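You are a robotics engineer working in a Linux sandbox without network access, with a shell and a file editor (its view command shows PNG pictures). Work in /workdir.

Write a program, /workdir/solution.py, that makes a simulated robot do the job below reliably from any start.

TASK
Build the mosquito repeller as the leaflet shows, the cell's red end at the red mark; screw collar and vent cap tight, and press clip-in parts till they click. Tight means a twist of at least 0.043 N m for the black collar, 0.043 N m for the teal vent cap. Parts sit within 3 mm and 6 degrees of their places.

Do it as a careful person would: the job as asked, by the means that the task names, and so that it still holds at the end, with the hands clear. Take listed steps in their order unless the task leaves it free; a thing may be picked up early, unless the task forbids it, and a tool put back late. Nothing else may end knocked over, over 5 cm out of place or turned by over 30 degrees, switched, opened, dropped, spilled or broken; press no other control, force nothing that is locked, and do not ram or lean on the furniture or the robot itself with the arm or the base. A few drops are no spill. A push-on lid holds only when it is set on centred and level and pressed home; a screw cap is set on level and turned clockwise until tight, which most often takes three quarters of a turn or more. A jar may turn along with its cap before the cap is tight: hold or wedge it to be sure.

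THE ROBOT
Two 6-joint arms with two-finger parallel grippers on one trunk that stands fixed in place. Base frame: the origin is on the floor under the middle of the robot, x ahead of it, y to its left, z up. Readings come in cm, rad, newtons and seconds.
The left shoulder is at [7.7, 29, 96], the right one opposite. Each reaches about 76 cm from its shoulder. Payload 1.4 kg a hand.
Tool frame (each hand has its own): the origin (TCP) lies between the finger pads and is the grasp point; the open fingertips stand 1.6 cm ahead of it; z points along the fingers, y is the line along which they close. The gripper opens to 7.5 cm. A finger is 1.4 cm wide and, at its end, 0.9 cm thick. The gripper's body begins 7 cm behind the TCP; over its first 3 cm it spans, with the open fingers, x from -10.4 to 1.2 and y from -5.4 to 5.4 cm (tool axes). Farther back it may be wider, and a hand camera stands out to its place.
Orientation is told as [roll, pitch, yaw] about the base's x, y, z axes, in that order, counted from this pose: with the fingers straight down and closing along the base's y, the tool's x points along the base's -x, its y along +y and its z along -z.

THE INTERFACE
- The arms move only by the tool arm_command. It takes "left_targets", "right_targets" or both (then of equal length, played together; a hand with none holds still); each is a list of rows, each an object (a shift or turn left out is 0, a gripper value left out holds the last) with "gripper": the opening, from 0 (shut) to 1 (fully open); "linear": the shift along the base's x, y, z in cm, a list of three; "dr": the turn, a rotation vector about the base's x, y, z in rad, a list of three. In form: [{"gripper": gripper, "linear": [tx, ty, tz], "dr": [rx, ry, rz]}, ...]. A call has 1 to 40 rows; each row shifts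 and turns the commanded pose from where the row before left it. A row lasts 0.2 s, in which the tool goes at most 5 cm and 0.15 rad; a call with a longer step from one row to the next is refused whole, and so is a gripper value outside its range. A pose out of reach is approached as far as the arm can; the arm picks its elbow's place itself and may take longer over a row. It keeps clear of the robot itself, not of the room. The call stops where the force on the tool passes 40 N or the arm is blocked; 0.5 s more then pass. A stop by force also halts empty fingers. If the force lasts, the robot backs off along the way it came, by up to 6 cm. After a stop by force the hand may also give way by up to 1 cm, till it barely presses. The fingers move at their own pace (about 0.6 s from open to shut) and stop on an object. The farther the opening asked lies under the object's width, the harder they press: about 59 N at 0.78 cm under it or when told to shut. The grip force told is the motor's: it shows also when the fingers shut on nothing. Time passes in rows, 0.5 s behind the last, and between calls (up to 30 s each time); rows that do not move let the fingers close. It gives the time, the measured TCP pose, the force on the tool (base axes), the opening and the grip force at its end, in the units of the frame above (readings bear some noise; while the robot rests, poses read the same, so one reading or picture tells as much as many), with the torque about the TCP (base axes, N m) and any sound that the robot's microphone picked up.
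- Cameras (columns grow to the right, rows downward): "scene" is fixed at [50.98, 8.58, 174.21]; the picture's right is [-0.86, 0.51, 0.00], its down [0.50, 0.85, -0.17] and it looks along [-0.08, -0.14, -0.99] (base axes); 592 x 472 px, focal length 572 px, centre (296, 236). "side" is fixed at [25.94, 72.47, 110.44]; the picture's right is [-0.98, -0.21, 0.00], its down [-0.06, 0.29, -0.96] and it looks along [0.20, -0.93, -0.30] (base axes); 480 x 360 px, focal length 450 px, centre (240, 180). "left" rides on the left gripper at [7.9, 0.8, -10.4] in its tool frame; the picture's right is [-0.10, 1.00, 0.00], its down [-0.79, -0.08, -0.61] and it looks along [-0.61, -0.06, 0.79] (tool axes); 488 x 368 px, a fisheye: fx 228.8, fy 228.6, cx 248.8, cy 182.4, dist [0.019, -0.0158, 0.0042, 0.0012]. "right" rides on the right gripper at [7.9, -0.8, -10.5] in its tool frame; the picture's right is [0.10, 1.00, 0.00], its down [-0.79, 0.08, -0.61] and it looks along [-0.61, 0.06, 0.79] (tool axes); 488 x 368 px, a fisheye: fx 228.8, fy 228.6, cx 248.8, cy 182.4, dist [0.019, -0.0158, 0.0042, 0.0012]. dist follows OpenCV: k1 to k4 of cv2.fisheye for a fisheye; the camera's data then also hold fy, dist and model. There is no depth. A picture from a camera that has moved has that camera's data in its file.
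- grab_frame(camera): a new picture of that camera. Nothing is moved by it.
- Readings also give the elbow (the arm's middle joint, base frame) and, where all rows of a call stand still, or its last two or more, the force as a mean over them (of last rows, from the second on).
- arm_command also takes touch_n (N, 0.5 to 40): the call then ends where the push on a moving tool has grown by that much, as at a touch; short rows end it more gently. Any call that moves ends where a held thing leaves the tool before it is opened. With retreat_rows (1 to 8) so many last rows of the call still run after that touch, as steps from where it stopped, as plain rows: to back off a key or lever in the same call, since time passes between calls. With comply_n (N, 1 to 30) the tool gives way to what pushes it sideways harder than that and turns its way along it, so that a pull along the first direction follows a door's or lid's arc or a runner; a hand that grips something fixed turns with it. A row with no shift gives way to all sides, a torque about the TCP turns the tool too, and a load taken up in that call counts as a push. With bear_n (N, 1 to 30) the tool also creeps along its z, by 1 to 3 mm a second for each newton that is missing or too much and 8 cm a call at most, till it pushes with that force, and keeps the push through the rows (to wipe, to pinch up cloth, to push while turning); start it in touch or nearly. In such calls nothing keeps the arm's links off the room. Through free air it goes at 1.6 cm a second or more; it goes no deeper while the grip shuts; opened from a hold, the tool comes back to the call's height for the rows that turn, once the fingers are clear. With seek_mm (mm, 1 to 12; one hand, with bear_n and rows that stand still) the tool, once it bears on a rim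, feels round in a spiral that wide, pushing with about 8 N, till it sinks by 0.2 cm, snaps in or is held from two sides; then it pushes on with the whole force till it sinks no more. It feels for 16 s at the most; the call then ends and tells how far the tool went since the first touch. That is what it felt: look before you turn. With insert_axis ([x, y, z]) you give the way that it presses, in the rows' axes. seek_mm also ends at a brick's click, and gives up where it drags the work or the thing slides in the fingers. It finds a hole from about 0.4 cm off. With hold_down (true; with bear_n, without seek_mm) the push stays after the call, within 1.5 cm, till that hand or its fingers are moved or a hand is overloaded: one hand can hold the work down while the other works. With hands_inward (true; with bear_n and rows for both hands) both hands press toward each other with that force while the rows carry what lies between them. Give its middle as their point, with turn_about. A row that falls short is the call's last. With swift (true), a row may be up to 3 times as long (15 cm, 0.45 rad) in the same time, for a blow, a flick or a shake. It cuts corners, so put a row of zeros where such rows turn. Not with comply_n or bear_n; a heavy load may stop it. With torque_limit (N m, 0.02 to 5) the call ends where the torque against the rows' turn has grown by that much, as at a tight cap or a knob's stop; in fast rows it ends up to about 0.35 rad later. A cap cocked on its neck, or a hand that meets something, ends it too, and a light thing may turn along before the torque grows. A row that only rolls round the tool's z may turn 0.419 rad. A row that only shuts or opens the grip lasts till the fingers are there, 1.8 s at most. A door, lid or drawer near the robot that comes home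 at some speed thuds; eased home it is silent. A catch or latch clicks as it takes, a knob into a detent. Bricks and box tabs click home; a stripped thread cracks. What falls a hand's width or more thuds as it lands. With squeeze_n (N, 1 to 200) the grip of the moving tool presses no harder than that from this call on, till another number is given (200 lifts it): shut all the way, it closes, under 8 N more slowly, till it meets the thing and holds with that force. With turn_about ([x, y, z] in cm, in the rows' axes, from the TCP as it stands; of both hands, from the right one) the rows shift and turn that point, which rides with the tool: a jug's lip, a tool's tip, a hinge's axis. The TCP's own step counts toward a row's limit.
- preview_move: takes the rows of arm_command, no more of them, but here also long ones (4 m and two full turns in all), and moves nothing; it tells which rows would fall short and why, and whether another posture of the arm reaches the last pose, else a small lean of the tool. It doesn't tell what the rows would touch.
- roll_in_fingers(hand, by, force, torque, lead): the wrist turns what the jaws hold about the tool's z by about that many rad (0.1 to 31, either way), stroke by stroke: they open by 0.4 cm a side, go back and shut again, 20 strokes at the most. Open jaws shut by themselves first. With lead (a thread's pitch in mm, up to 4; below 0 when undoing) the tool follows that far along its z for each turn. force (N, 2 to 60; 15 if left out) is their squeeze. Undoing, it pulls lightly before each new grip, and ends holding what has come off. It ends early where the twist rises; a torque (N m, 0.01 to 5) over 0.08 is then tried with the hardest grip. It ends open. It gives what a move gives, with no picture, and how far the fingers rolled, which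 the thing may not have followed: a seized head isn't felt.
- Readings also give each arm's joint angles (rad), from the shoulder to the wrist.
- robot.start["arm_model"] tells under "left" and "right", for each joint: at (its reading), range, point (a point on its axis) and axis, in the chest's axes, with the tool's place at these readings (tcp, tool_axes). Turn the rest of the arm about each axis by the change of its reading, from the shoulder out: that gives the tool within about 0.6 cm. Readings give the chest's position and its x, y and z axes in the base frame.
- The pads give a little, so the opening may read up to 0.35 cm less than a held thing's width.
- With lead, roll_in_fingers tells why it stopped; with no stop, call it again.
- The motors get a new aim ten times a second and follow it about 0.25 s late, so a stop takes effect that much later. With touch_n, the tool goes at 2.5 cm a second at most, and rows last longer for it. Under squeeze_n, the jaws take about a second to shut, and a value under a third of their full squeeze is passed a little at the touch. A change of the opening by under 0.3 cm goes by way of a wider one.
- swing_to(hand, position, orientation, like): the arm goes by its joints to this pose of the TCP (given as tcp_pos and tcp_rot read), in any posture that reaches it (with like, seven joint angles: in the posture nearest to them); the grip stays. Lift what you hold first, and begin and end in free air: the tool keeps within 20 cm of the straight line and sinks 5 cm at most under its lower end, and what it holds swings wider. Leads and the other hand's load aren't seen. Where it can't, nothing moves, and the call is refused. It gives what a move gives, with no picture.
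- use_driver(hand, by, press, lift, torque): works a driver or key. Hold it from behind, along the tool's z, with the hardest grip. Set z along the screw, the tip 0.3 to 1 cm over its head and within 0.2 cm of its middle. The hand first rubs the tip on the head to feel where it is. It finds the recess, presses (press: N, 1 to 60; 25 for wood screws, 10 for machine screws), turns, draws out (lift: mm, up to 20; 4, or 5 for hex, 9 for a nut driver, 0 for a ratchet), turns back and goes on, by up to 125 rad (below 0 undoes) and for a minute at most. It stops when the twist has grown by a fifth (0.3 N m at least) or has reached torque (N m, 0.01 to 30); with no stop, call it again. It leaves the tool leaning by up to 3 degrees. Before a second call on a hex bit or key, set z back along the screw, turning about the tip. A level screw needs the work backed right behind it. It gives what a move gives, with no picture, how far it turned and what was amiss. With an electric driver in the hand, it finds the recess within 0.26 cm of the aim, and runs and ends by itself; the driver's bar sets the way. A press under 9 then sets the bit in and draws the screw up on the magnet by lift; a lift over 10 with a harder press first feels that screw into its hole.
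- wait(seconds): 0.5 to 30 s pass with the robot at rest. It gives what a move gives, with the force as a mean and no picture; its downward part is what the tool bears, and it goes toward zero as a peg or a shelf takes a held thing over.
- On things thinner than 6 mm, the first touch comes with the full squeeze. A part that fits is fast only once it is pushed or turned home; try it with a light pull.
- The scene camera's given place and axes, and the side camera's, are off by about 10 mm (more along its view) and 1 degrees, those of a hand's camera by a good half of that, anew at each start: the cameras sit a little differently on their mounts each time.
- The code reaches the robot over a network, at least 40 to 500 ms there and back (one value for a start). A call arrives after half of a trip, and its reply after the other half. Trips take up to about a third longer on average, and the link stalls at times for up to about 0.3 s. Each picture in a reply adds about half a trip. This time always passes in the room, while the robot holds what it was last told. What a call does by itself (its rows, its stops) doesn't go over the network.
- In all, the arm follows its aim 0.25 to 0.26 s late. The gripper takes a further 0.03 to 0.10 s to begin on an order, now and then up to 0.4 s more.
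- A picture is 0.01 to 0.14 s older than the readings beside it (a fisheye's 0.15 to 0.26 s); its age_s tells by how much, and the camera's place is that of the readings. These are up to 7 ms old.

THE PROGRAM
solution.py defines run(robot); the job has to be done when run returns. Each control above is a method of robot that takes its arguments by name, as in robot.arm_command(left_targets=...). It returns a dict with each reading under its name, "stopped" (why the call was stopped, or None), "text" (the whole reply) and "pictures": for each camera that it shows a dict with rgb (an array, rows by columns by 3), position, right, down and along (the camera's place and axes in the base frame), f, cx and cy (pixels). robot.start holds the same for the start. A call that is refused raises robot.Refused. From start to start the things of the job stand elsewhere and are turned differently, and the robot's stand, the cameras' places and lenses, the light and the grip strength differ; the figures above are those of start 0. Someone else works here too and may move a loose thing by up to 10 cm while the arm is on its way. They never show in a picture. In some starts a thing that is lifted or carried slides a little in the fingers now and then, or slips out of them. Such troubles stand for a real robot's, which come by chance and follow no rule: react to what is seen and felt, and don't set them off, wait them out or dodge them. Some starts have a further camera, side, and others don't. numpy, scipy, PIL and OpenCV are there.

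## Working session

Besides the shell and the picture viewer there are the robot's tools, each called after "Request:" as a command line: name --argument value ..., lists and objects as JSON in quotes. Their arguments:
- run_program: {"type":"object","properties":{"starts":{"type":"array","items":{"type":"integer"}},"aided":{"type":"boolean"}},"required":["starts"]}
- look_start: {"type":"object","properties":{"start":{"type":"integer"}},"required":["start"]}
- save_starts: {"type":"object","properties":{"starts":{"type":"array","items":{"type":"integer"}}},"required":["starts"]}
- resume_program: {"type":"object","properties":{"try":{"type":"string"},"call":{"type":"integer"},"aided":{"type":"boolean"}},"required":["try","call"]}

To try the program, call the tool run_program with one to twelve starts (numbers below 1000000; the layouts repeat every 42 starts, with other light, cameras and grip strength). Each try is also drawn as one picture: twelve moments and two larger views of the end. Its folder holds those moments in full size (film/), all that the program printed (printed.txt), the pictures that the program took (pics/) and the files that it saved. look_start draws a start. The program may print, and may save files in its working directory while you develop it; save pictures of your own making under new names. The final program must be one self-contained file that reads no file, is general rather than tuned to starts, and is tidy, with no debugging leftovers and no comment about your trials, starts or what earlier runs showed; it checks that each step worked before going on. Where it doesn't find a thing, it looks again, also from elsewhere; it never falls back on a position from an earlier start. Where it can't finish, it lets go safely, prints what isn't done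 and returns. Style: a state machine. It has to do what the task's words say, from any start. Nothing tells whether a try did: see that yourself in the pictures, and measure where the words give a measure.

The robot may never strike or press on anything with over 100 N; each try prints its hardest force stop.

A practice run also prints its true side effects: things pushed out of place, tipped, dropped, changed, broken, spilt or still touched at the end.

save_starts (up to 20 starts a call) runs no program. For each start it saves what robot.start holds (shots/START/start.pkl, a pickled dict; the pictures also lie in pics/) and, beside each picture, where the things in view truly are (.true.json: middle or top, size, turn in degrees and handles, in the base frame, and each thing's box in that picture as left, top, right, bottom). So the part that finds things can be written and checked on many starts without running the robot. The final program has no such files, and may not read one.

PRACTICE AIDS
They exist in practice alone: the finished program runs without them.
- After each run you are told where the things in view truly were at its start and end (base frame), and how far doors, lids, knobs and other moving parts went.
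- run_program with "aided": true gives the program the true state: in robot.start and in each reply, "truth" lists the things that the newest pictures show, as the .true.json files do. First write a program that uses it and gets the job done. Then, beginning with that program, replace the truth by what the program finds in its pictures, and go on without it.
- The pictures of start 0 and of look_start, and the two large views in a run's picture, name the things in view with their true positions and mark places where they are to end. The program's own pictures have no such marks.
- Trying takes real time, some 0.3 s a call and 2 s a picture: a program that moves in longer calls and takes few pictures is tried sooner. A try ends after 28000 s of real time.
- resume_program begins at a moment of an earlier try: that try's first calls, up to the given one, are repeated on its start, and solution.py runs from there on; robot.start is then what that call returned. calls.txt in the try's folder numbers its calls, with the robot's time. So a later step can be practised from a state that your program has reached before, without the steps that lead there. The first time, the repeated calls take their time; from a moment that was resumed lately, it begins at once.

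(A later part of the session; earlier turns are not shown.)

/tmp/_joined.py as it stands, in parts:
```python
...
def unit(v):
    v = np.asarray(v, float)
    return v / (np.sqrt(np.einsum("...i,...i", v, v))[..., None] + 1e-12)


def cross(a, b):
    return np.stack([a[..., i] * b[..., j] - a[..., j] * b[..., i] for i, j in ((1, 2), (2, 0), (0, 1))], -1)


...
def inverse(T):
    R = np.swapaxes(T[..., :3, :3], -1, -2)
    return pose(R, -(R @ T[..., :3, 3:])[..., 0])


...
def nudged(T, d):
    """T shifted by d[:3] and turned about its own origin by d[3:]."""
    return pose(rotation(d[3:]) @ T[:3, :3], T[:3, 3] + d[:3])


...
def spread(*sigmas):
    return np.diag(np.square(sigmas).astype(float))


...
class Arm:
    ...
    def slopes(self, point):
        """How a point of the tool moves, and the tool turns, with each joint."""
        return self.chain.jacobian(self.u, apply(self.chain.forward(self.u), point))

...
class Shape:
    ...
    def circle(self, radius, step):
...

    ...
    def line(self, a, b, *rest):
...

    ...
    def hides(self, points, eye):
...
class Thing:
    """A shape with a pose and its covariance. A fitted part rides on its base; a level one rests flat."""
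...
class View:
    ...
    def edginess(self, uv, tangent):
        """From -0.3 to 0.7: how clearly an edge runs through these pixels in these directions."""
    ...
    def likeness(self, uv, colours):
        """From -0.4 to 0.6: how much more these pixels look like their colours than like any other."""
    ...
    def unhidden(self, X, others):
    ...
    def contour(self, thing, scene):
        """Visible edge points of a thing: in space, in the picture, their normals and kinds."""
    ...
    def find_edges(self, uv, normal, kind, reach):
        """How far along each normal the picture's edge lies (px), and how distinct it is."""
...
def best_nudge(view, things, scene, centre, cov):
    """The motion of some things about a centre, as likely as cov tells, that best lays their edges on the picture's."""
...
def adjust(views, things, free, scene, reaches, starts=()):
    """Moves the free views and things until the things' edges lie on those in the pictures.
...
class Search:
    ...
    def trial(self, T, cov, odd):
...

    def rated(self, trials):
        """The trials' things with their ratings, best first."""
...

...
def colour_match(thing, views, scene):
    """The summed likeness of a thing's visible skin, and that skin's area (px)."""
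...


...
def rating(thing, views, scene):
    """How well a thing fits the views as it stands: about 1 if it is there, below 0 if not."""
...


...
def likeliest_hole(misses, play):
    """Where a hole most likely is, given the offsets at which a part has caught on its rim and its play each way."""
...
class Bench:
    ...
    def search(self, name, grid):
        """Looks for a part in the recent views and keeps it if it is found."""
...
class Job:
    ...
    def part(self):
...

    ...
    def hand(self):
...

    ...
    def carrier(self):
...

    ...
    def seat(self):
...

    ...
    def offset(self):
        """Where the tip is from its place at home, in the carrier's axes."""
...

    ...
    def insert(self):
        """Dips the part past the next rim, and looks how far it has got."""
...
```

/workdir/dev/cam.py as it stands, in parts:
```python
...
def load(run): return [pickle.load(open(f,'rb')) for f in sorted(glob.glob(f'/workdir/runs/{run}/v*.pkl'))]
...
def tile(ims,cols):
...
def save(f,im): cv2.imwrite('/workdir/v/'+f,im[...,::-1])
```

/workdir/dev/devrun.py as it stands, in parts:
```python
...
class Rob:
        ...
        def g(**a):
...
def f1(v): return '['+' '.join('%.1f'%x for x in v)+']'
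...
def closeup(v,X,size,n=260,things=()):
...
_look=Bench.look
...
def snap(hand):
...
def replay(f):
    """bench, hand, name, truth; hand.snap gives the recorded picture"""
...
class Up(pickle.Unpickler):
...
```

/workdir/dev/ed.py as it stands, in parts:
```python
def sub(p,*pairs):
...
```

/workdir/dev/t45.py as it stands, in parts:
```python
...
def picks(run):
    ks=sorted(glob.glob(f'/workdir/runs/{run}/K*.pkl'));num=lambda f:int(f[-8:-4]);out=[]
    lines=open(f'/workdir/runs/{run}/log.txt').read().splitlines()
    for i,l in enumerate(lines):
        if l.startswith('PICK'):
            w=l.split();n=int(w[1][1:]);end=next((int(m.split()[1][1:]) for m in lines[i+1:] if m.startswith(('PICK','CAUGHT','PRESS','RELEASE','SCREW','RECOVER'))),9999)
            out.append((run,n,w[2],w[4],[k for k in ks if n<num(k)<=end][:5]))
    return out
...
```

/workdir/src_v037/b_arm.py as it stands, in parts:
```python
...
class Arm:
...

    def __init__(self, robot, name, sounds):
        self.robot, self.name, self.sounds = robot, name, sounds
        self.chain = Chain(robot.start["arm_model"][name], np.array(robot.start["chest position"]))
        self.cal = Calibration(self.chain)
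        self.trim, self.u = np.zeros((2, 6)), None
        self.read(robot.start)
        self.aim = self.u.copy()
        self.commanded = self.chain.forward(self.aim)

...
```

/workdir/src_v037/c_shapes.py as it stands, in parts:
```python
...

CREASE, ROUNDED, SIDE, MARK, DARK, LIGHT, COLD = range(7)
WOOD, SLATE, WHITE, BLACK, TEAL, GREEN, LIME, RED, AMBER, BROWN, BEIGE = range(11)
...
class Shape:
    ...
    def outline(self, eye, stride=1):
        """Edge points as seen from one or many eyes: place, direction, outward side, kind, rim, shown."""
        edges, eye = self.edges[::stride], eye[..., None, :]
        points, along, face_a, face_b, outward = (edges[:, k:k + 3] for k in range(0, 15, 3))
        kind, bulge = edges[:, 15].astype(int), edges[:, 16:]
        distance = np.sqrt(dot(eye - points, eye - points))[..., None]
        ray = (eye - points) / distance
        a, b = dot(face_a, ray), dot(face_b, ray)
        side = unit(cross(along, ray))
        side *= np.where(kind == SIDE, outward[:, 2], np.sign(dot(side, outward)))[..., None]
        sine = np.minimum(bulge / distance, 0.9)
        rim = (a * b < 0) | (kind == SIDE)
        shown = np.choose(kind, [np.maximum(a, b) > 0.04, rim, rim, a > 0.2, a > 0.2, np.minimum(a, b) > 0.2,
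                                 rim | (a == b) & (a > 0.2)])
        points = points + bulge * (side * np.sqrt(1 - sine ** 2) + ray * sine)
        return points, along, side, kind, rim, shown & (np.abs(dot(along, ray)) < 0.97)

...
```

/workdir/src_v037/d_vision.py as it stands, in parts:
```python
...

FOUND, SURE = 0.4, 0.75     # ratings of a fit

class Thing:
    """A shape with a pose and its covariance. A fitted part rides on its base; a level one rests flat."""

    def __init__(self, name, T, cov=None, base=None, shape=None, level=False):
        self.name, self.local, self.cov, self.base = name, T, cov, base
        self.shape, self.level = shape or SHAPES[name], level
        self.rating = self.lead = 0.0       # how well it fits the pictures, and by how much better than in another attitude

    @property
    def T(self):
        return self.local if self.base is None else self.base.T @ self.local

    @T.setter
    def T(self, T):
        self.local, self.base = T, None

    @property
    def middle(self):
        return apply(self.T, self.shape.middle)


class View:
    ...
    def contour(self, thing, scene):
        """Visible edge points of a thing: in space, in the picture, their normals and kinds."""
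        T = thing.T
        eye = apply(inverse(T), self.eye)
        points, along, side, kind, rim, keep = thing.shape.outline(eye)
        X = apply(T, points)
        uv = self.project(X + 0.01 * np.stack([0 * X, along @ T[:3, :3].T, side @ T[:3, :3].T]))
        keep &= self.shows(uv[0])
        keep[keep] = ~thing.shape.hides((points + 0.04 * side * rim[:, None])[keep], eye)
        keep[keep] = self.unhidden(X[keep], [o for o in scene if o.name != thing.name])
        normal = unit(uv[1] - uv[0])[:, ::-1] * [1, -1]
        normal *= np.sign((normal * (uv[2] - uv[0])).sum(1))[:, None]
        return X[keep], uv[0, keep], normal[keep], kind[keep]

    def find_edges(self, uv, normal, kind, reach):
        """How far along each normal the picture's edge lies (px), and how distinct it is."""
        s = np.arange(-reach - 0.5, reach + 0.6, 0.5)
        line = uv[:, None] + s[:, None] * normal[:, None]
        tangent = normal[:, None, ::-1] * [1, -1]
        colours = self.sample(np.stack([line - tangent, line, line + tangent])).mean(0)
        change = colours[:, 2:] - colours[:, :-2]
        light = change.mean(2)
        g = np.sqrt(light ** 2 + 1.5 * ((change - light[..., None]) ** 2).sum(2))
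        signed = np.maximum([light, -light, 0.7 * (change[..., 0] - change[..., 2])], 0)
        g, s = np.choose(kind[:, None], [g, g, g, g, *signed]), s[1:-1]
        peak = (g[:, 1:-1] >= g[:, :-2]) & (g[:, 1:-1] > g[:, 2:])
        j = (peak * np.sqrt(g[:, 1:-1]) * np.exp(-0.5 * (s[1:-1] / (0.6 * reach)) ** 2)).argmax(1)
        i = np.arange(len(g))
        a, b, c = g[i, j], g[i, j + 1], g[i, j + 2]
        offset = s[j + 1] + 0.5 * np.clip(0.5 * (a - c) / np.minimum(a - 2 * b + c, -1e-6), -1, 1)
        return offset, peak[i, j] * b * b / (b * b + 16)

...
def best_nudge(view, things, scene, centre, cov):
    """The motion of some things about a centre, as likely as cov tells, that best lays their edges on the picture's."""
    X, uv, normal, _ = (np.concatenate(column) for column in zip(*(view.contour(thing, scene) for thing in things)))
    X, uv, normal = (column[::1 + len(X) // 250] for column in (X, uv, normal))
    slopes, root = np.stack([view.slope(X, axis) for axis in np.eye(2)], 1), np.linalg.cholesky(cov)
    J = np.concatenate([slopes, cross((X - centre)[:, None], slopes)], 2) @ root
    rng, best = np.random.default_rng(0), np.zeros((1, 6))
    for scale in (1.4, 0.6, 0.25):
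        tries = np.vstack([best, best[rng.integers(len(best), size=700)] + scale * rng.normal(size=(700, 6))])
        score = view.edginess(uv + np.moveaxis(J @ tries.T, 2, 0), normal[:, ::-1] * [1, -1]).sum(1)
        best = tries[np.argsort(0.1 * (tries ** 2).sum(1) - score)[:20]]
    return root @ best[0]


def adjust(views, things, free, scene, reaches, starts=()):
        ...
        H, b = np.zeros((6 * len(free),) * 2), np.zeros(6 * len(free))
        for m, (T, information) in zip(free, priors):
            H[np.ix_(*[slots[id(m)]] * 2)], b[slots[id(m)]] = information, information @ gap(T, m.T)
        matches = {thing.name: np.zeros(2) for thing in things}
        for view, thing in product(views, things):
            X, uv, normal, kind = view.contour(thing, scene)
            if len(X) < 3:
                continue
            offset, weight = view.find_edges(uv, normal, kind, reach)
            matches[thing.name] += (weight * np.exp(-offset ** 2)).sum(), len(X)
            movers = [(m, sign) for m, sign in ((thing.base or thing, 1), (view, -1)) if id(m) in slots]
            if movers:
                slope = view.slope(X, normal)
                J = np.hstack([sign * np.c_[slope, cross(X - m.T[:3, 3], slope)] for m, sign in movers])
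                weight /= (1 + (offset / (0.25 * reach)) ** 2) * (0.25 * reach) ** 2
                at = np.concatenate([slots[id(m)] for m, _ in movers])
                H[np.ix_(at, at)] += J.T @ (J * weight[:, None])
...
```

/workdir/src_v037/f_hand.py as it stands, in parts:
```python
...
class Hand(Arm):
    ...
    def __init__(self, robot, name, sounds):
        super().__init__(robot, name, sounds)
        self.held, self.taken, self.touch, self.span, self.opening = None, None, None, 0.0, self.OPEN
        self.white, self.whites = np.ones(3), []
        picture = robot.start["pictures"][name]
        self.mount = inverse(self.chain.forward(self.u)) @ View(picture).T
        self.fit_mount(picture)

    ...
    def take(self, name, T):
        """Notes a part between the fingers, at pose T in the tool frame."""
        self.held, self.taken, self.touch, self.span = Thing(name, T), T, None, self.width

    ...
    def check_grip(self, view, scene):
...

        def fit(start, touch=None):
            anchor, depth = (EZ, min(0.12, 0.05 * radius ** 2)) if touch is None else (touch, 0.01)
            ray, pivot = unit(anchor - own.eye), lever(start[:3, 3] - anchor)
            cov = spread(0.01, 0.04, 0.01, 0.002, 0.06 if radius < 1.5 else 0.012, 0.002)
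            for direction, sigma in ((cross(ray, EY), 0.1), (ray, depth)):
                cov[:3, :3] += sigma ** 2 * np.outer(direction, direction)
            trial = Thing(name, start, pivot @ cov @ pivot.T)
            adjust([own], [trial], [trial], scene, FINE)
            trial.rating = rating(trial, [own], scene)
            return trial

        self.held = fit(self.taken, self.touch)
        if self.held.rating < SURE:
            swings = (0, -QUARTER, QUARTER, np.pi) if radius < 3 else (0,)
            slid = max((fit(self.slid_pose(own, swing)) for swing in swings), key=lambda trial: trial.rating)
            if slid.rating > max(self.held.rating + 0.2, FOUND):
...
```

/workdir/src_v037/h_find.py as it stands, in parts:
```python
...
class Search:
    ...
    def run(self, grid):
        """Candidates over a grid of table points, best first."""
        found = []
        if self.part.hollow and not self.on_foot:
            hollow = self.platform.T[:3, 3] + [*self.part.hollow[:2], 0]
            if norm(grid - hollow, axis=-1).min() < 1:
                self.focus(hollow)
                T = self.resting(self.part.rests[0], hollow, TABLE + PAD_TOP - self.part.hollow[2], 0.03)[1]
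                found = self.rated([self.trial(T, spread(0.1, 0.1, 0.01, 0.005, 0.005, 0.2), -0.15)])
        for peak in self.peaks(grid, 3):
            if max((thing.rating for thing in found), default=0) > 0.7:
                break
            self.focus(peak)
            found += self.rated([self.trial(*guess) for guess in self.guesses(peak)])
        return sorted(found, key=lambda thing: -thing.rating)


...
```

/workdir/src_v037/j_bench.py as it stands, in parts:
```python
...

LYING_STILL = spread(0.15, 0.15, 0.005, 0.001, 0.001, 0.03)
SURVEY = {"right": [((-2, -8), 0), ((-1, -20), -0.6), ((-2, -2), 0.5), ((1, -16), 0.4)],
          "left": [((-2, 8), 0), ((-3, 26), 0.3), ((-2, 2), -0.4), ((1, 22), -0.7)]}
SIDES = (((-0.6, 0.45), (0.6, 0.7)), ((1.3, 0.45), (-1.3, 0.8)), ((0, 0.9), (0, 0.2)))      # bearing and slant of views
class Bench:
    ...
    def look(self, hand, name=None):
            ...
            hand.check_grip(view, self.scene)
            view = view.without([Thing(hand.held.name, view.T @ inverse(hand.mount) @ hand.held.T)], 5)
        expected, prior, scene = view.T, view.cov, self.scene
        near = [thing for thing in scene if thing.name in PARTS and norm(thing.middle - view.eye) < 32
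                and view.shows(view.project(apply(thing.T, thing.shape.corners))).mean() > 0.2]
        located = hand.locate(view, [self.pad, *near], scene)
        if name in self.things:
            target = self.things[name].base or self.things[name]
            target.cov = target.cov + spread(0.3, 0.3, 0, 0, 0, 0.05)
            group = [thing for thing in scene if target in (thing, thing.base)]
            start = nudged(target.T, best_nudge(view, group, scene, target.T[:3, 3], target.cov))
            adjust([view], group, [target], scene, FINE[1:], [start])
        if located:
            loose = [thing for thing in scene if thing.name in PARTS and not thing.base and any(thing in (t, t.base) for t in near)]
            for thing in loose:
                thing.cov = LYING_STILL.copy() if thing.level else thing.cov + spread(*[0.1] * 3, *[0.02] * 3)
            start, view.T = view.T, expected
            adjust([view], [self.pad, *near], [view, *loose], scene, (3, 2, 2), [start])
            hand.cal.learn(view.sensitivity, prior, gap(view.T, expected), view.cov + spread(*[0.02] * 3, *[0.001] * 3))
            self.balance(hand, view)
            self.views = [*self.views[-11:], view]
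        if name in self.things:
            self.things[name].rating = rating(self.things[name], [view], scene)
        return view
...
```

```bash
cd /workdir/dev; cat > t46.py <<'E'
"""landing statistics: aim, predicted touch and final offset (mm; radial outward, tangential)"""
import sys;sys.path.insert(0,'/workdir/dev')
from devrun import *
import devrun as D
rows=[]
for d in sorted(glob.glob(f'/workdir/runs/{sys.argv[1]}*')):
    cks=[Up(open(f,'rb')).load() for f in sorted(glob.glob(d+'/ck*.pkl'))]
    for (j,s,n,tr),(k,s2,n2,tr2) in zip(cks,cks[1:]):
        if s!='insert' or not k.leg.hand.held or s2=='recover': continue
        h=j.hand;r=unit((j.seat[:3,3]-h.chain.base)*[1,1,0]);B=np.array([r,np.cross(EZ,r)]);C=j.carrier.T[:3,:3]
        J=h.slopes(j.tip)[:3,1];o=C@j.offset();pred=o-J/J[2]*(o[2]-j.ledges[0]);aim=C@likeliest_hole(j.misses,j.part.play);fin=C@k.offset()
        rows.append((int(d.split('start')[-1]),n,j.name,s2,len(j.misses),B@aim*10,B@pred*10,B@fin*10,(fin[2]-j.ledges[0])*10,(o[2]-j.ledges[0])*10,norm((j.seat[:3,3]-h.chain.base)[:2])))
pickle.dump(rows,open('/tmp/land.pkl','wb'))
for name in STEPS:
    rs=[r for r in rows if r[2]==name];c=[r for r in rs if r[3]=='caught'];first=[r for r in rs if r[4]==0]
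    if not rs: continue
    st=lambda v:f1(np.median(v,0))+'+-'+f1(np.percentile(np.abs(v-np.median(v,0)),70,0)) if len(v) else ''
    print(name,len(rs),'first ok',sum(r[3]!='caught' for r in first),'/',len(first),'pred-aim',st(np.array([r[6]-r[5] for r in rs])),'caught fin-pred',st(np.array([r[7]-r[6] for r in c])),'ok pred',st(np.array([r[6] for r in rs if r[3]!='caught'])),'start h %.1f'%np.median([r[9] for r in rs]))
for r in rows:
    if r[0] in(526,532,520) and r[2] in('holder','refill') and r[1]<1100: print(*r[:5],*map(f1,r[5:8]),'%.1f %.1f %.0f'%r[8:])
E
time python3 t46.py 038
```

```text
cell 30 first ok 13 / 13 pred-aim [-0.3 0.2]+-[1.6 0.2] caught fin-pred  ok pred [-0.3 0.2]+-[1.6 0.2] start h 3.4
cover 79 first ok 19 / 19 pred-aim [0.0 0.1]+-[0.3 0.3] caught fin-pred  ok pred [0.1 0.2]+-[0.4 0.2] start h 5.1
lens 14 first ok 13 / 13 pred-aim [-0.0 -0.0]+-[0.3 0.2] caught fin-pred  ok pred [-0.0 -0.0]+-[0.3 0.2] start h 4.8
button 14 first ok 11 / 11 pred-aim [-0.1 -0.1]+-[0.3 0.2] caught fin-pred  ok pred [-0.1 -0.1]+-[0.3 0.2] start h 4.4
refill 20 first ok 11 / 11 pred-aim [0.0 0.2]+-[0.6 0.3] caught fin-pred  ok pred [0.0 0.1]+-[0.9 0.3] start h 4.6
holder 47 first ok 12 / 12 pred-aim [-0.3 -0.0]+-[1.1 0.3] caught fin-pred  ok pred [-0.3 0.0]+-[0.8 0.3] start h 5.0
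collar 33 first ok 20 / 20 pred-aim [0.1 0.0]+-[0.5 0.2] caught fin-pred  ok pred [0.2 0.0]+-[0.6 0.3] start h 3.6
wick 72 first ok 14 / 14 pred-aim [-0.0 -0.1]+-[1.1 0.4] caught fin-pred  ok pred [-0.0 -0.1]+-[1.1 0.4] start h 3.9
shell 99 first ok 25 / 25 pred-aim [0.1 0.0]+-[0.7 0.3] caught fin-pred  ok pred [0.1 0.1]+-[0.5 0.4] start h 3.1
ring 8 first ok 8 / 8 pred-aim [0.1 0.2]+-[0.3 0.3] caught fin-pred  ok pred [0.1 0.2]+-[0.3 0.3] start h 5.2
cap 4 first ok 4 / 4 pred-aim [0.2 -0.0]+-[0.5 0.1] caught fin-pred  ok pred [0.2 -0.0]+-[0.5 0.1] start h 3.6
526 820 refill align 0 [0.0 -0.0] [-0.5 0.2] [0.0 0.2] -1.6 4.6 41
526 830 refill align 1 [0.0 -0.4] [-0.6 -0.2] [-0.2 -0.7] -0.3 4.9 41
526 840 refill align 2 [-0.6 0.1] [-1.0 1.0] [-0.5 0.5] -0.2 6.3 41
526 850 refill align 3 [-0.4 -0.5] [-1.4 -0.1] [-2.2 0.4] -0.4 5.5 41
526 860 refill align 4 [-0.4 -0.5] [-1.4 0.3] [-3.1 1.1] -0.6 5.0 41
526 877 refill sink 5 [-0.4 -0.4] [-1.3 0.3] [0.8 -0.2] -4.6 6.4 41
526 922 holder align 0 [-0.0 0.0] [-0.6 0.0] [-1.1 0.6] -0.5 6.2 41
526 928 holder align 1 [-0.0 0.0] [-0.1 0.0] [-1.3 -0.0] -0.4 2.6 41
526 934 holder align 2 [-0.0 0.0] [-0.4 -0.1] [-0.7 -0.0] -0.4 3.6 41
526 944 holder align 3 [0.3 0.1] [-0.6 0.0] [-2.3 -0.3] -0.3 5.4 41
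526 954 holder align 4 [0.3 0.1] [-0.7 -0.0] [-2.0 -0.2] -0.4 4.3 41
526 971 holder align 5 [0.3 0.1] [0.1 0.0] [-0.9 0.3] -0.3 6.7 41
526 981 holder align 6 [0.4 0.0] [-1.1 -0.3] [-1.7 -0.7] -0.4 3.8 41
526 991 holder align 7 [0.4 0.0] [-0.8 0.0] [-2.2 -0.2] -0.6 2.8 41
526 1001 holder align 8 [0.4 0.0] [-0.8 -0.1] [-2.1 -0.2] -0.4 4.2 41
526 1018 holder align 9 [0.4 0.0] [-1.1 -3.4] [-2.5 -3.0] -0.6 5.3 41
526 1031 holder align 10 [0.4 0.0] [-0.5 -0.1] [-1.3 -0.7] -0.6 6.7 41
526 1041 holder align 11 [0.4 0.0] [-0.7 -1.1] [-1.7 -1.9] -0.4 5.9 41
526 1051 holder align 12 [0.4 0.0] [-0.9 -0.4] [-3.4 -1.9] -0.3 2.7 41
526 1068 holder align 13 [0.4 0.0] [-1.4 -0.2] [-5.6 -0.7] -0.4 6.4 41
532 438 refill sink 0 [-0.0 0.0] [0.3 0.1] [-0.8 0.0] -11.9 4.7 44
532 479 holder align 0 [0.0 -0.0] [-0.3 0.2] [0.4 2.3] -0.2 2.5 44
532 488 holder align 1 [0.0 -0.0] [-0.1 0.2] [-0.5 0.3] -0.3 2.6 44
532 496 holder align 2 [0.1 -0.2] [-0.1 0.1] [0.4 -0.8] -0.3 2.8 44
532 505 holder align 3 [0.2 0.1] [0.3 0.2] [0.0 -1.1] -0.2 5.7 44
532 512 holder release 4 [0.2 0.1] [-0.1 0.1] [-0.3 0.9] -5.4 3.7 44
real	0m3.467s
user	0m3.123s
sys	0m0.192s
```

```bash
cd /workdir/dev; cat > t47.py <<'E'
import sys,glob,re,collections
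S=collections.defaultdict(list)
for d in sorted(sum((glob.glob(f'/workdir/runs/{a}*') for a in sys.argv[1:]),[])):
    sn=[int(l.split(' | ')[0]) for l in open(d+'/replies.txt') if 'heard: snap' in l];L=[l.split() for l in open(d+'/log.txt') if re.match('[A-Z_]+ #',l)]
    for a,b in zip(L,L[1:]):
        if a[0]=='PICK': name=a[2]
        if a[0]=='PRESS':
            n,m=int(a[1][1:]),int(b[1][1:]);k=[s-n for s in sn if n<s<=m];z=re.search(r' z([\d.]+)-',' '.join(a))
            S[name].append(f"{a[4].rstrip(']')}/{z and z.group(1)}:{k[0] if k else '-'}")
for k,v in S.items(): print(k,*[f'{x}' for x in v[:40]])
E
python3 t47.py 038 026 029
```

```text
holder 1.4/6.9:1 1.1/6.9:1 1.8/6.9:1 3.9/7.4:- 0.8/6.9:1 1.2/6.9:1 1.9/6.7:2 4.7/7.4:3 0.8/6.8:2
shell 2.3/2.6:1 4.1/2.8:2 2.4/2.6:1 6.3/3.1:2 6.5/3.1:1 3.1/2.6:1 3.7/2.7:1 6.1/3.0:1 1.8/2.5:1 3.5/2.8:- 2.4/2.5:- 2.4/2.6:- 2.6/2.6:- 2.6/2.6:- 1.7/2.6:- 1.7/2.5:- 1.7/2.5:- 1.8/2.5:- 1.8/2.5:- 1.8/2.5:- 1.9/2.5:- 2.0/2.5:- 2.1/2.5:- 2.2/2.5:- 2.6/2.5:- 2.8/2.5:- 2.9/2.5:- 3.1/2.5:- 3.3/2.4:- 3.8/2.4:- 3.5/2.4:- 2.9/2.4:- 3.1/2.4:- 3.2/2.4:- 5.3/2.9:- 2.4/2.6:- 4.1/2.8:- 2.8/2.7:- 1.9/2.6:- 2.8/2.6:-
ring 2.3/9.1:- 2.3/8.8:-
lens 4.8/2.3:- 3.7/2.3:1 3.8/2.3:- -3.4/2.4:- 3.9/2.3:4 1.0/2.3:- 4.4/2.3:1 2.3/2.4:- 2.1/2.1:1 0.9/1.9:1 4.0/2.3:2 4.5/2.3:- 1.4/2.2:1 4.1/2.3:3 0.3/1.9:1
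button 4.3/2.3:2 1.8/2.1:1 4.7/2.3:2 4.9/2.4:3 3.9/2.4:- 0.9/2.1:2 3.3/2.2:1 -0.4/1.9:1 -0.3/2.0:1 3.9/2.4:- 0.7/1.9:2 3.0/2.3:- 1.8/1.9:2 0.1/1.9:1 3.1/2.4:-
cover 1.1/1.9:1 3.8/2.5:- -11.2/2.3:- 3.9/2.4:- 3.7/2.4:- 0.3/2.0:1 1.0/2.0:1 3.9/2.4:- 3.6/2.4:- 4.0/2.4:- 4.1/2.4:- 4.0/2.4:- 4.1/2.4:- 3.8/2.4:- 4.0/2.4:- 4.2/2.4:- 2.4/2.4:- 3.8/2.4:- 3.2/2.4:- 3.0/2.4:- 3.3/2.4:- 3.5/2.4:- 2.7/2.4:- 3.2/2.4:- 3.4/2.4:- 2.5/2.4:- 2.4/2.4:- 2.6/2.4:- 2.3/2.4:- 4.2/2.4:- 3.2/2.4:- 3.7/2.4:- 2.9/2.4:- 3.5/2.4:- 3.2/2.4:-
```

```bash
cd /workdir/dev; cat ed.py; cat > /tmp/e.py <<'E'
from ed import *
sub('c_shapes',("CREASE, ROUNDED, SIDE, MARK, DARK, LIGHT, COLD = range(7)","CREASE, ROUNDED, SIDE, MARK, DARK, LIGHT, COLD, OUTLINE = range(8)"))
sub('d_vision',
("""        keep[keep] = self.unhidden(X[keep], [o for o in scene if o.name != thing.name])
        normal = unit(""","""        keep[keep] = self.unhidden(X[keep], [o for o in scene if o.name != thing.name])
        outer = keep & rim & (kind <= SIDE)
        outer[outer] = ~thing.shape.hides(2 * (points + 0.1 * side)[outer] - eye, eye)
        normal = unit("""),
("return X[keep], uv[0, keep], normal[keep], kind[keep]","return X[keep], uv[0, keep], normal[keep], np.where(outer, OUTLINE, kind)[keep]"),
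('''    def find_edges(self, uv, normal, kind, reach):
        """How far along each normal the picture's edge lies (px), and how distinct it is."""''',
'''    def find_edges(self, uv, normal, kind, reach, colour):
        """How far along each normal the picture's edge lies (px), and how distinct it is.

        The outline of a brightly coloured thing can't be an edge that has the same colour beyond it.
        """'''),
("""np.choose(kind[:, None], [g, g, g, g, *signed]), s[1:-1]
        peak = (g[:, 1:-1] >= g[:, :-2]) & (g[:, 1:-1] > g[:, 2:])
""","""np.choose(kind[:, None], [g, g, g, g, *signed, g]), s[1:-1]
        peak = (g[:, 1:-1] >= g[:, :-2]) & (g[:, 1:-1] > g[:, 2:])
        if colour in VIVID:
            beyond = self.likeness(line[:, 2:-2] + 2.5 * normal[:, None], colour)
            peak = peak * (1 - 1.5 * np.maximum(beyond, 0) * (kind == OUTLINE)[:, None])
"""),
("""    X, uv, normal, _ = (np.concatenate(column) for column in zip(*(view.contour(thing, scene) for thing in things)))
    X, uv, normal = (column[::1 + len(X) // 250] for column in (X, uv, normal))
""","""    contours = [view.contour(thing, scene) for thing in things]
    colours = [np.where(kind == OUTLINE, thing.shape.colour, UNKNOWN) for thing, (*_, kind) in zip(things, contours)]
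    X, uv, normal, _, colours = (np.concatenate(column) for column in (*zip(*contours), colours))
    X, uv, normal, colours = (column[::1 + len(X) // 250] for column in (X, uv, normal, colours))
    vivid = np.isin(colours, VIVID)
"""),
("""        score = view.edginess(uv + np.moveaxis(J @ tries.T, 2, 0), normal[:, ::-1] * [1, -1]).sum(1)
""","""        at = uv + np.moveaxis(J @ tries.T, 2, 0)
        inside, outside = (view.likeness(at[:, vivid] + d * normal[vivid], colours[vivid]) for d in (-2, 2))
        score = view.edginess(at, normal[:, ::-1] * [1, -1]).sum(1) + 0.6 * (inside - outside).sum(1)
"""),
("view.find_edges(uv, normal, kind, reach)","view.find_edges(uv, normal, kind, reach, thing.shape.colour)"),
("FOUND, SURE = 0.4, 0.75     # ratings of a fit","VIVID = (TEAL, GREEN, LIME, RED, AMBER, BROWN)\nFOUND, SURE = 0.4, 0.75     # ratings of a fit"))
E
python3 /tmp/e.py 2>&1 | tail -3 || true; cp /tmp/e.py ./_e.py; python3 _e.py; export OMP_NUM_THREADS=1; time python3 t45.py c1 cover,lens 038
```

```text
def sub(p,*pairs):
    p='/workdir/src/'+p+'.py' if '/' not in p else p
    s=open(p).read()
    for a,b in pairs:
        assert s.count(a)==1,(p,a,s.count(a))
        s=s.replace(a,b)
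    open(p,'w').write(s)
def between(p,a,b,new):
    p='/workdir/src/'+p+'.py' if '/' not in p else p
    s=open(p).read();i=s.index(a);j=s.index(b,i) if b else len(s);open(p,'w').write(s[:i]+new+s[j:])
  File "/tmp/e.py", line 1, in <module>
    from ed import *
ModuleNotFoundError: No module named 'ed'
cover 27 pre [0.7 -0.2 0.7]+-[1.0 1.3 0.3] taken [-0.2 0.2 0.0]+-[2.8 0.7 1.6] held [-0.4 0.0 -0.6]+-[1.6 0.7 0.6]
    038514 174 f #180[1.6 -2.1 0.4]1.2 | [-1.0 0.2 -0.7] #193[-0.7 -0.1 -0.2]1.2/0
    038516 75 f #81[1.8 -0.9 0.4]0.9 | [-9.2 0.4 0.0] #100[-9.3 0.8 -1.0]0.7/0
    038526 138 f #145[0.7 -0.7 0.6]1.0 | [-4.4 -0.4 -0.9] #162[-3.1 -0.6 -1.2]1.0/1
    038526 364 f #371[1.0 0.4 0.7]1.1 | [-4.7 -0.6 -1.8] #393[-2.6 -0.7 -1.6]1.0/1
    038532 168 f #174[-1.2 -2.8 0.8]1.1 | [-0.2 0.8 0.8] #191[0.4 0.2 0.4]1.3/1
lens 24 pre [0.2 -0.5 0.0]+-[1.3 0.9 0.2] taken [-0.2 0.1 -0.9]+-[1.3 0.7 0.9] held [-0.5 -0.2 -1.0]+-[0.8 0.5 1.5]
    038504 208 f #215[0.3 -1.0 0.0]0.4 | [-6.3 1.0 -1.0] #234[-6.1 -0.3 -9.9]1.2/4
    038520 365 f #371[0.2 -1.4 -0.1]1.1 | [-0.2 -0.2 -1.7] #382[-1.6 0.0 3.0]0.9/171
real	1m11.935s
user	2m16.708s
sys	0m1.547s
```

```bash
cd /workdir/dev; cat > t48.py <<'E'
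"""replay looks and draw: t48.py RUN:K,K ... -> v/a.png"""
import sys;sys.path.insert(0,'/workdir/dev')
from devrun import *
import devrun as D
ims=[]
for a in sys.argv[1:]:
    run,ks=a.split(':')
    for k in ks.split(','):
        f=min(glob.glob(f'/workdir/runs/{run}/K*.pkl'),key=lambda f:abs(int(f[-8:-4])-int(k)));b,h,name,tr=replay(f);v=h.snap()
        v.T=D._look(b,h,name).T;t=Thing(h.held.name,v.T@inverse(h.mount)@h.held.T) if h.held else b.things[name];scene=b.scene+[t]*bool(h.held)
        m=adjust([v],[t],[],scene,[2])[t.name];c=colour_match(t,[v],scene);print(run,f[-8:-4],t.name,'edges',m,'colour %.2f'%(c[0]/c[1]),'rating %.2f'%(h.held or t).rating)
        s=min(t.shape.radius,4)+.6;X,uv,n,kind=v.contour(t,scene);off,w=v.find_edges(uv,n,kind,2,t.shape.colour)
        im=closeup(v,t.middle,s,240);z=unit(t.middle-v.eye);r=unit(np.cross(z,EZ));dn=np.cross(z,r);Q=X-v.eye;Q=Q*(norm(t.middle-v.eye)/(Q@z))[:,None];im2=im.copy()
        for p,g in zip(Q,w*np.exp(-off**2)): cv2.circle(im2,tuple(np.round((np.array([p@r,p@dn])/s+1)/2*239*16).astype(int)),24,(255,0,255) if g>.4 else (255,255,0),-1,cv2.LINE_AA,4)
        ims+=[im,im2]
save('a.png',tile(ims,4))
E
python3 t48.py 038_start520:379,382 038_start504:215 038_start505:508 038_start532:270 038_start516:81
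```

```text
038_start520 0379 lens edges [16.36 19.  ] colour 0.48 rating 1.14
038_start520 0382 lens edges [13.7 22. ] colour 0.51 rating 0.87
038_start504 0215 lens edges [19.87 42.  ] colour 0.25 rating 0.41
038_start505 0508 lens edges [ 9.73 17.  ] colour 0.33 rating 0.62
038_start532 0270 lens edges [11.93 25.  ] colour 0.30 rating 0.46
038_start516 0081 cover edges [49.19 78.  ] colour 0.53 rating 0.90
```

View /workdir/v/a.png

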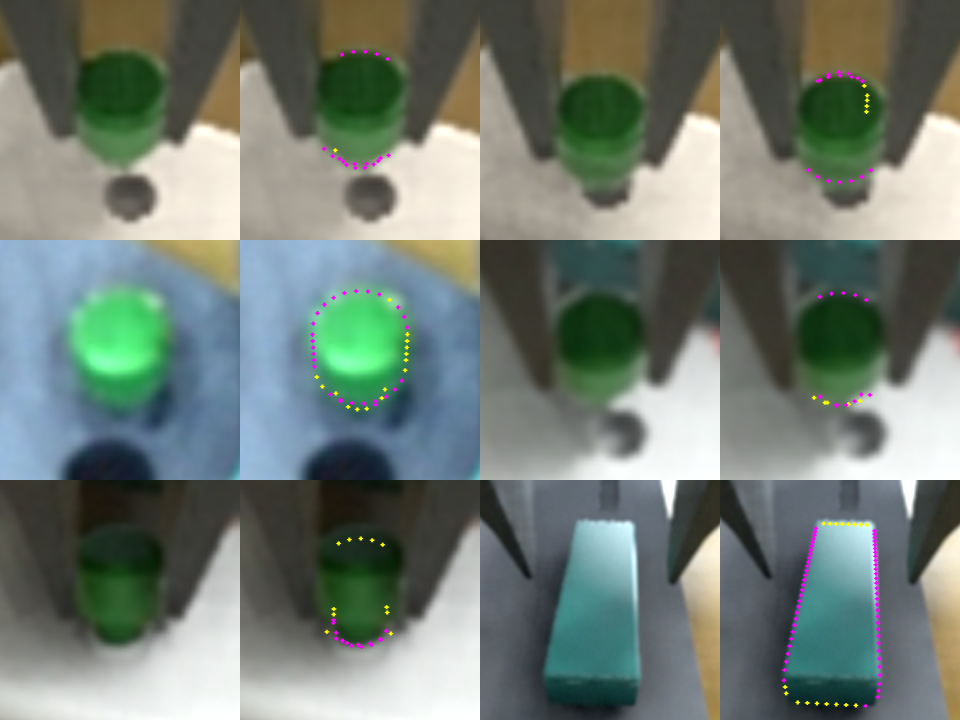

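```bash
cd /workdir/dev; cat > _e.py <<'E'
from ed import *
sub('c_shapes',
("""        shown = np.choose(kind, [np.maximum(a, b) > 0.04, rim, rim, a > 0.2, a > 0.2, np.minimum(a, b) > 0.2,
                                 rim | (a == b) & (a > 0.2)])
        points = points + bulge * (side * np.sqrt(1 - sine ** 2) + ray * sine)
""","""        ridge = np.minimum(a, b) > 0.2
        shown = np.choose(kind, [np.maximum(a, b) > 0.04, rim | ridge & (bulge[:, 0] < 0.15), rim, a > 0.2, a > 0.2, ridge,
                                 rim | (a == b) & (a > 0.2)])
        points = points + bulge * np.where(rim[..., None], side * np.sqrt(1 - sine ** 2) + ray * sine, outward)
"""))
sub('f_hand',
("""        def fit(start, touch=None):
            anchor, depth""","""        def fit(start, touch=None, search=False):
            anchor, depth"""),
("""            cov = spread(0.01, 0.04, 0.01, 0.002, 0.06 if radius < 1.5 else 0.012, 0.002)
            for direction, sigma in ((cross(ray, EY), 0.1), (ray, depth)):
""","""            cov = spread(0.01, 0.04, 0.01, 0.002, 0.06 if radius < 1.5 or self.knocked else 0.012, 0.002)
            for direction, sigma in ((cross(ray, EY), 0.1 + 0.04 * radius * search), (ray, depth)):
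"""),
("""            adjust([own], [trial], [trial], scene, FINE)
            trial.rating = rating(trial, [own], scene)
            return trial

        self.held = fit(self.taken, self.touch)
        if self.held.rating < SURE:
            swings = (0, -QUARTER, QUARTER, np.pi) if radius < 3 else (0,)
""","""            starts = [nudged(start, best_nudge(own, [trial], scene, start[:3, 3], trial.cov))] if search else []
            adjust([own], [trial], [trial], scene, FINE[search:], starts)
            trial.rating = rating(trial, [own], scene)
            return trial

        plain, searched = (fit(self.taken, self.touch, search) for search in (False, True))
        self.held = searched if searched.rating > plain.rating + 0.05 else plain
        if self.held.rating < SURE:
            swings = (0, -QUARTER, QUARTER, np.pi) if radius < 3 and self.held.rating < 0.5 else (0,)
"""),
("self.held, self.taken, self.touch, self.span, self.opening = None, None, None, 0.0, self.OPEN",
 "self.held, self.taken, self.touch, self.knocked = None, None, None, False\n        self.span, self.opening = 0.0, self.OPEN"),
("self.held, self.taken, self.touch, self.span = Thing(name, T), T, None, self.width","self.held, self.taken, self.touch, self.knocked, self.span = Thing(name, T), T, None, False, self.width"))
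sub('d_vision',
('''    """A shape with a pose and its covariance. A fitted part rides on its base; a level one rests flat."""

    def __init__(self, name, T, cov=None, base=None, shape=None, level=False):
        self.name, self.local, self.cov, self.base = name, T, cov, base
        self.shape, self.level = shape or SHAPES[name], level
''','''    """A shape with a pose and its covariance. A fitted part rides on its base; a level one rests flat."""

    snug = False        # it sits in its hollow in the pad

    def __init__(self, name, T, cov=None, base=None, shape=None, level=False):
        self.name, self.local, self.cov, self.base = name, T, cov, base
        self.shape, self.level = shape or SHAPES[name], level
'''))
sub('f_hand',("    def __init__(self, robot, name, sounds):\n        super()","    knocked = False\n\n    def __init__(self, robot, name, sounds):\n        super()"))
sub('h_find',("""                found = self.rated([self.trial(T, spread(0.1, 0.1, 0.01, 0.005, 0.005, 0.2), -0.15)])
""","""                found = self.rated([self.trial(T, spread(0.05, 0.05, 0.01, 0.005, 0.005, 0.2), -0.15)])
                found[0].snug = True
"""))
sub('j_bench',("""            target.cov = target.cov + spread(0.3, 0.3, 0, 0, 0, 0.05)
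""","""            target.cov = target.cov + spread(0.3, 0.3, 0, 0, 0, 0.05) * (0.01 if target.snug else 1)
"""),
("thing.cov = LYING_STILL.copy() if thing.level else thing.cov + spread(*[0.1] * 3, *[0.02] * 3)",
 "thing.cov = SNUG if thing.snug else LYING_STILL if thing.level else thing.cov + spread(*[0.1] * 3, *[0.02] * 3)"),
("LYING_STILL = spread(0.15, 0.15, 0.005, 0.001, 0.001, 0.03)\n","LYING_STILL = spread(0.15, 0.15, 0.005, 0.001, 0.001, 0.03)\nSNUG = spread(0.02, 0.02, 0.005, 0.001, 0.001, 0.03)\n"))
E
python3 _e.py; export OMP_NUM_THREADS=1; time python3 t45.py c2 cover,lens,button,shell 038; cat > t49.py <<'E'
import pickle,sys,numpy as np
for tag in sys.argv[1:]:
    R=pickle.load(open(f'/tmp/{tag}.pkl','rb'))
    for n in sorted({r['name'] for r in R}):
        q=lambda v:np.round(np.percentile(v,[5,25,50]),2)
        print(tag,n,'pre',q([p[2] for r in R if r['name']==n for p in r['pre']]),'held',q([p[2] for r in R if r['name']==n for p in r['held']]))
E
python3 t49.py base c2 | grep 'cover\|lens\|button\|shell'
```

```text
cover 27 pre [0.7 -0.2 0.7]+-[1.0 1.3 0.3] taken [-0.2 0.2 0.0]+-[2.8 0.7 1.6] held [-0.1 0.0 -0.5]+-[0.6 0.7 0.4]
    038514 174 f #180[1.7 -2.1 0.4]1.2 | [-1.0 0.2 -0.7] #193[-0.7 -0.1 -0.2]1.2/0
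    038516 75 f #81[1.7 -0.8 0.4]0.9 | [-9.1 0.4 0.1] #100[-6.4 0.9 -2.1]0.8/1
    038532 168 f #174[-1.2 -2.8 0.8]1.1 | [-0.2 0.8 0.8] #191[0.4 0.2 0.4]1.3/1
lens 24 pre [0.3 -0.5 0.0]+-[1.4 0.9 0.2] taken [-0.2 0.1 -0.9]+-[1.3 0.7 0.9] held [-0.5 0.0 -1.2]+-[0.9 0.6 1.0]
    038504 208 f #215[0.7 -0.8 0.0]0.4 | [-6.3 1.0 -1.0] #234[-2.4 0.3 -4.1]0.8/4
button 15 pre [-0.3 -0.0 0.1]+-[0.8 0.9 0.3] taken [-0.9 0.1 -1.8]+-[1.7 0.6 1.2] held [-0.6 0.1 -1.8]+-[0.9 0.8 1.1]
    038504 463 f #469[-1.3 0.1 -0.3]0.7 | [-2.0 0.7 -0.7] #492[-3.3 1.0 -2.1]0.9/5
shell 20 pre [-0.3 0.1 0.1]+-[0.8 0.5 0.7] taken [-0.1 0.2 0.5]+-[0.8 0.8 2.8] held [0.2 -0.2 0.1]+-[1.0 0.5 1.2]
    038524 926 f #933[0.3 0.5 0.1]1.1 | [0.3 -0.6 1.6] #954[3.6 0.0 0.2]1.0/0
    038524 1175 f #1181[-1.8 0.6 -0.7]1.2 | [-0.3 0.2 1.8] #1200[2.6 -0.3 -0.0]1.0/1
base button pre [0.84 1.   1.12] held [0.92 1.01 1.08]
base cover pre [0.85 0.98 1.08] held [0.82 1.11 1.18]
base lens pre [0.58 0.8  0.95] held [0.64 0.73 0.89]
base shell pre [0.53 0.92 1.04] held [0.87 0.94 0.99]
c2 button pre [0.55 0.83 0.97] held [0.85 0.94 1.03]
c2 cover pre [0.88 0.98 1.08] held [0.84 1.12 1.21]
c2 lens pre [0.5  0.72 0.86] held [0.57 0.72 0.81]
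c2 shell pre [0.46 0.87 0.99] held [0.81 0.89 0.94]
real	1m59.845s
user	3m46.507s
sys	0m2.364s
```

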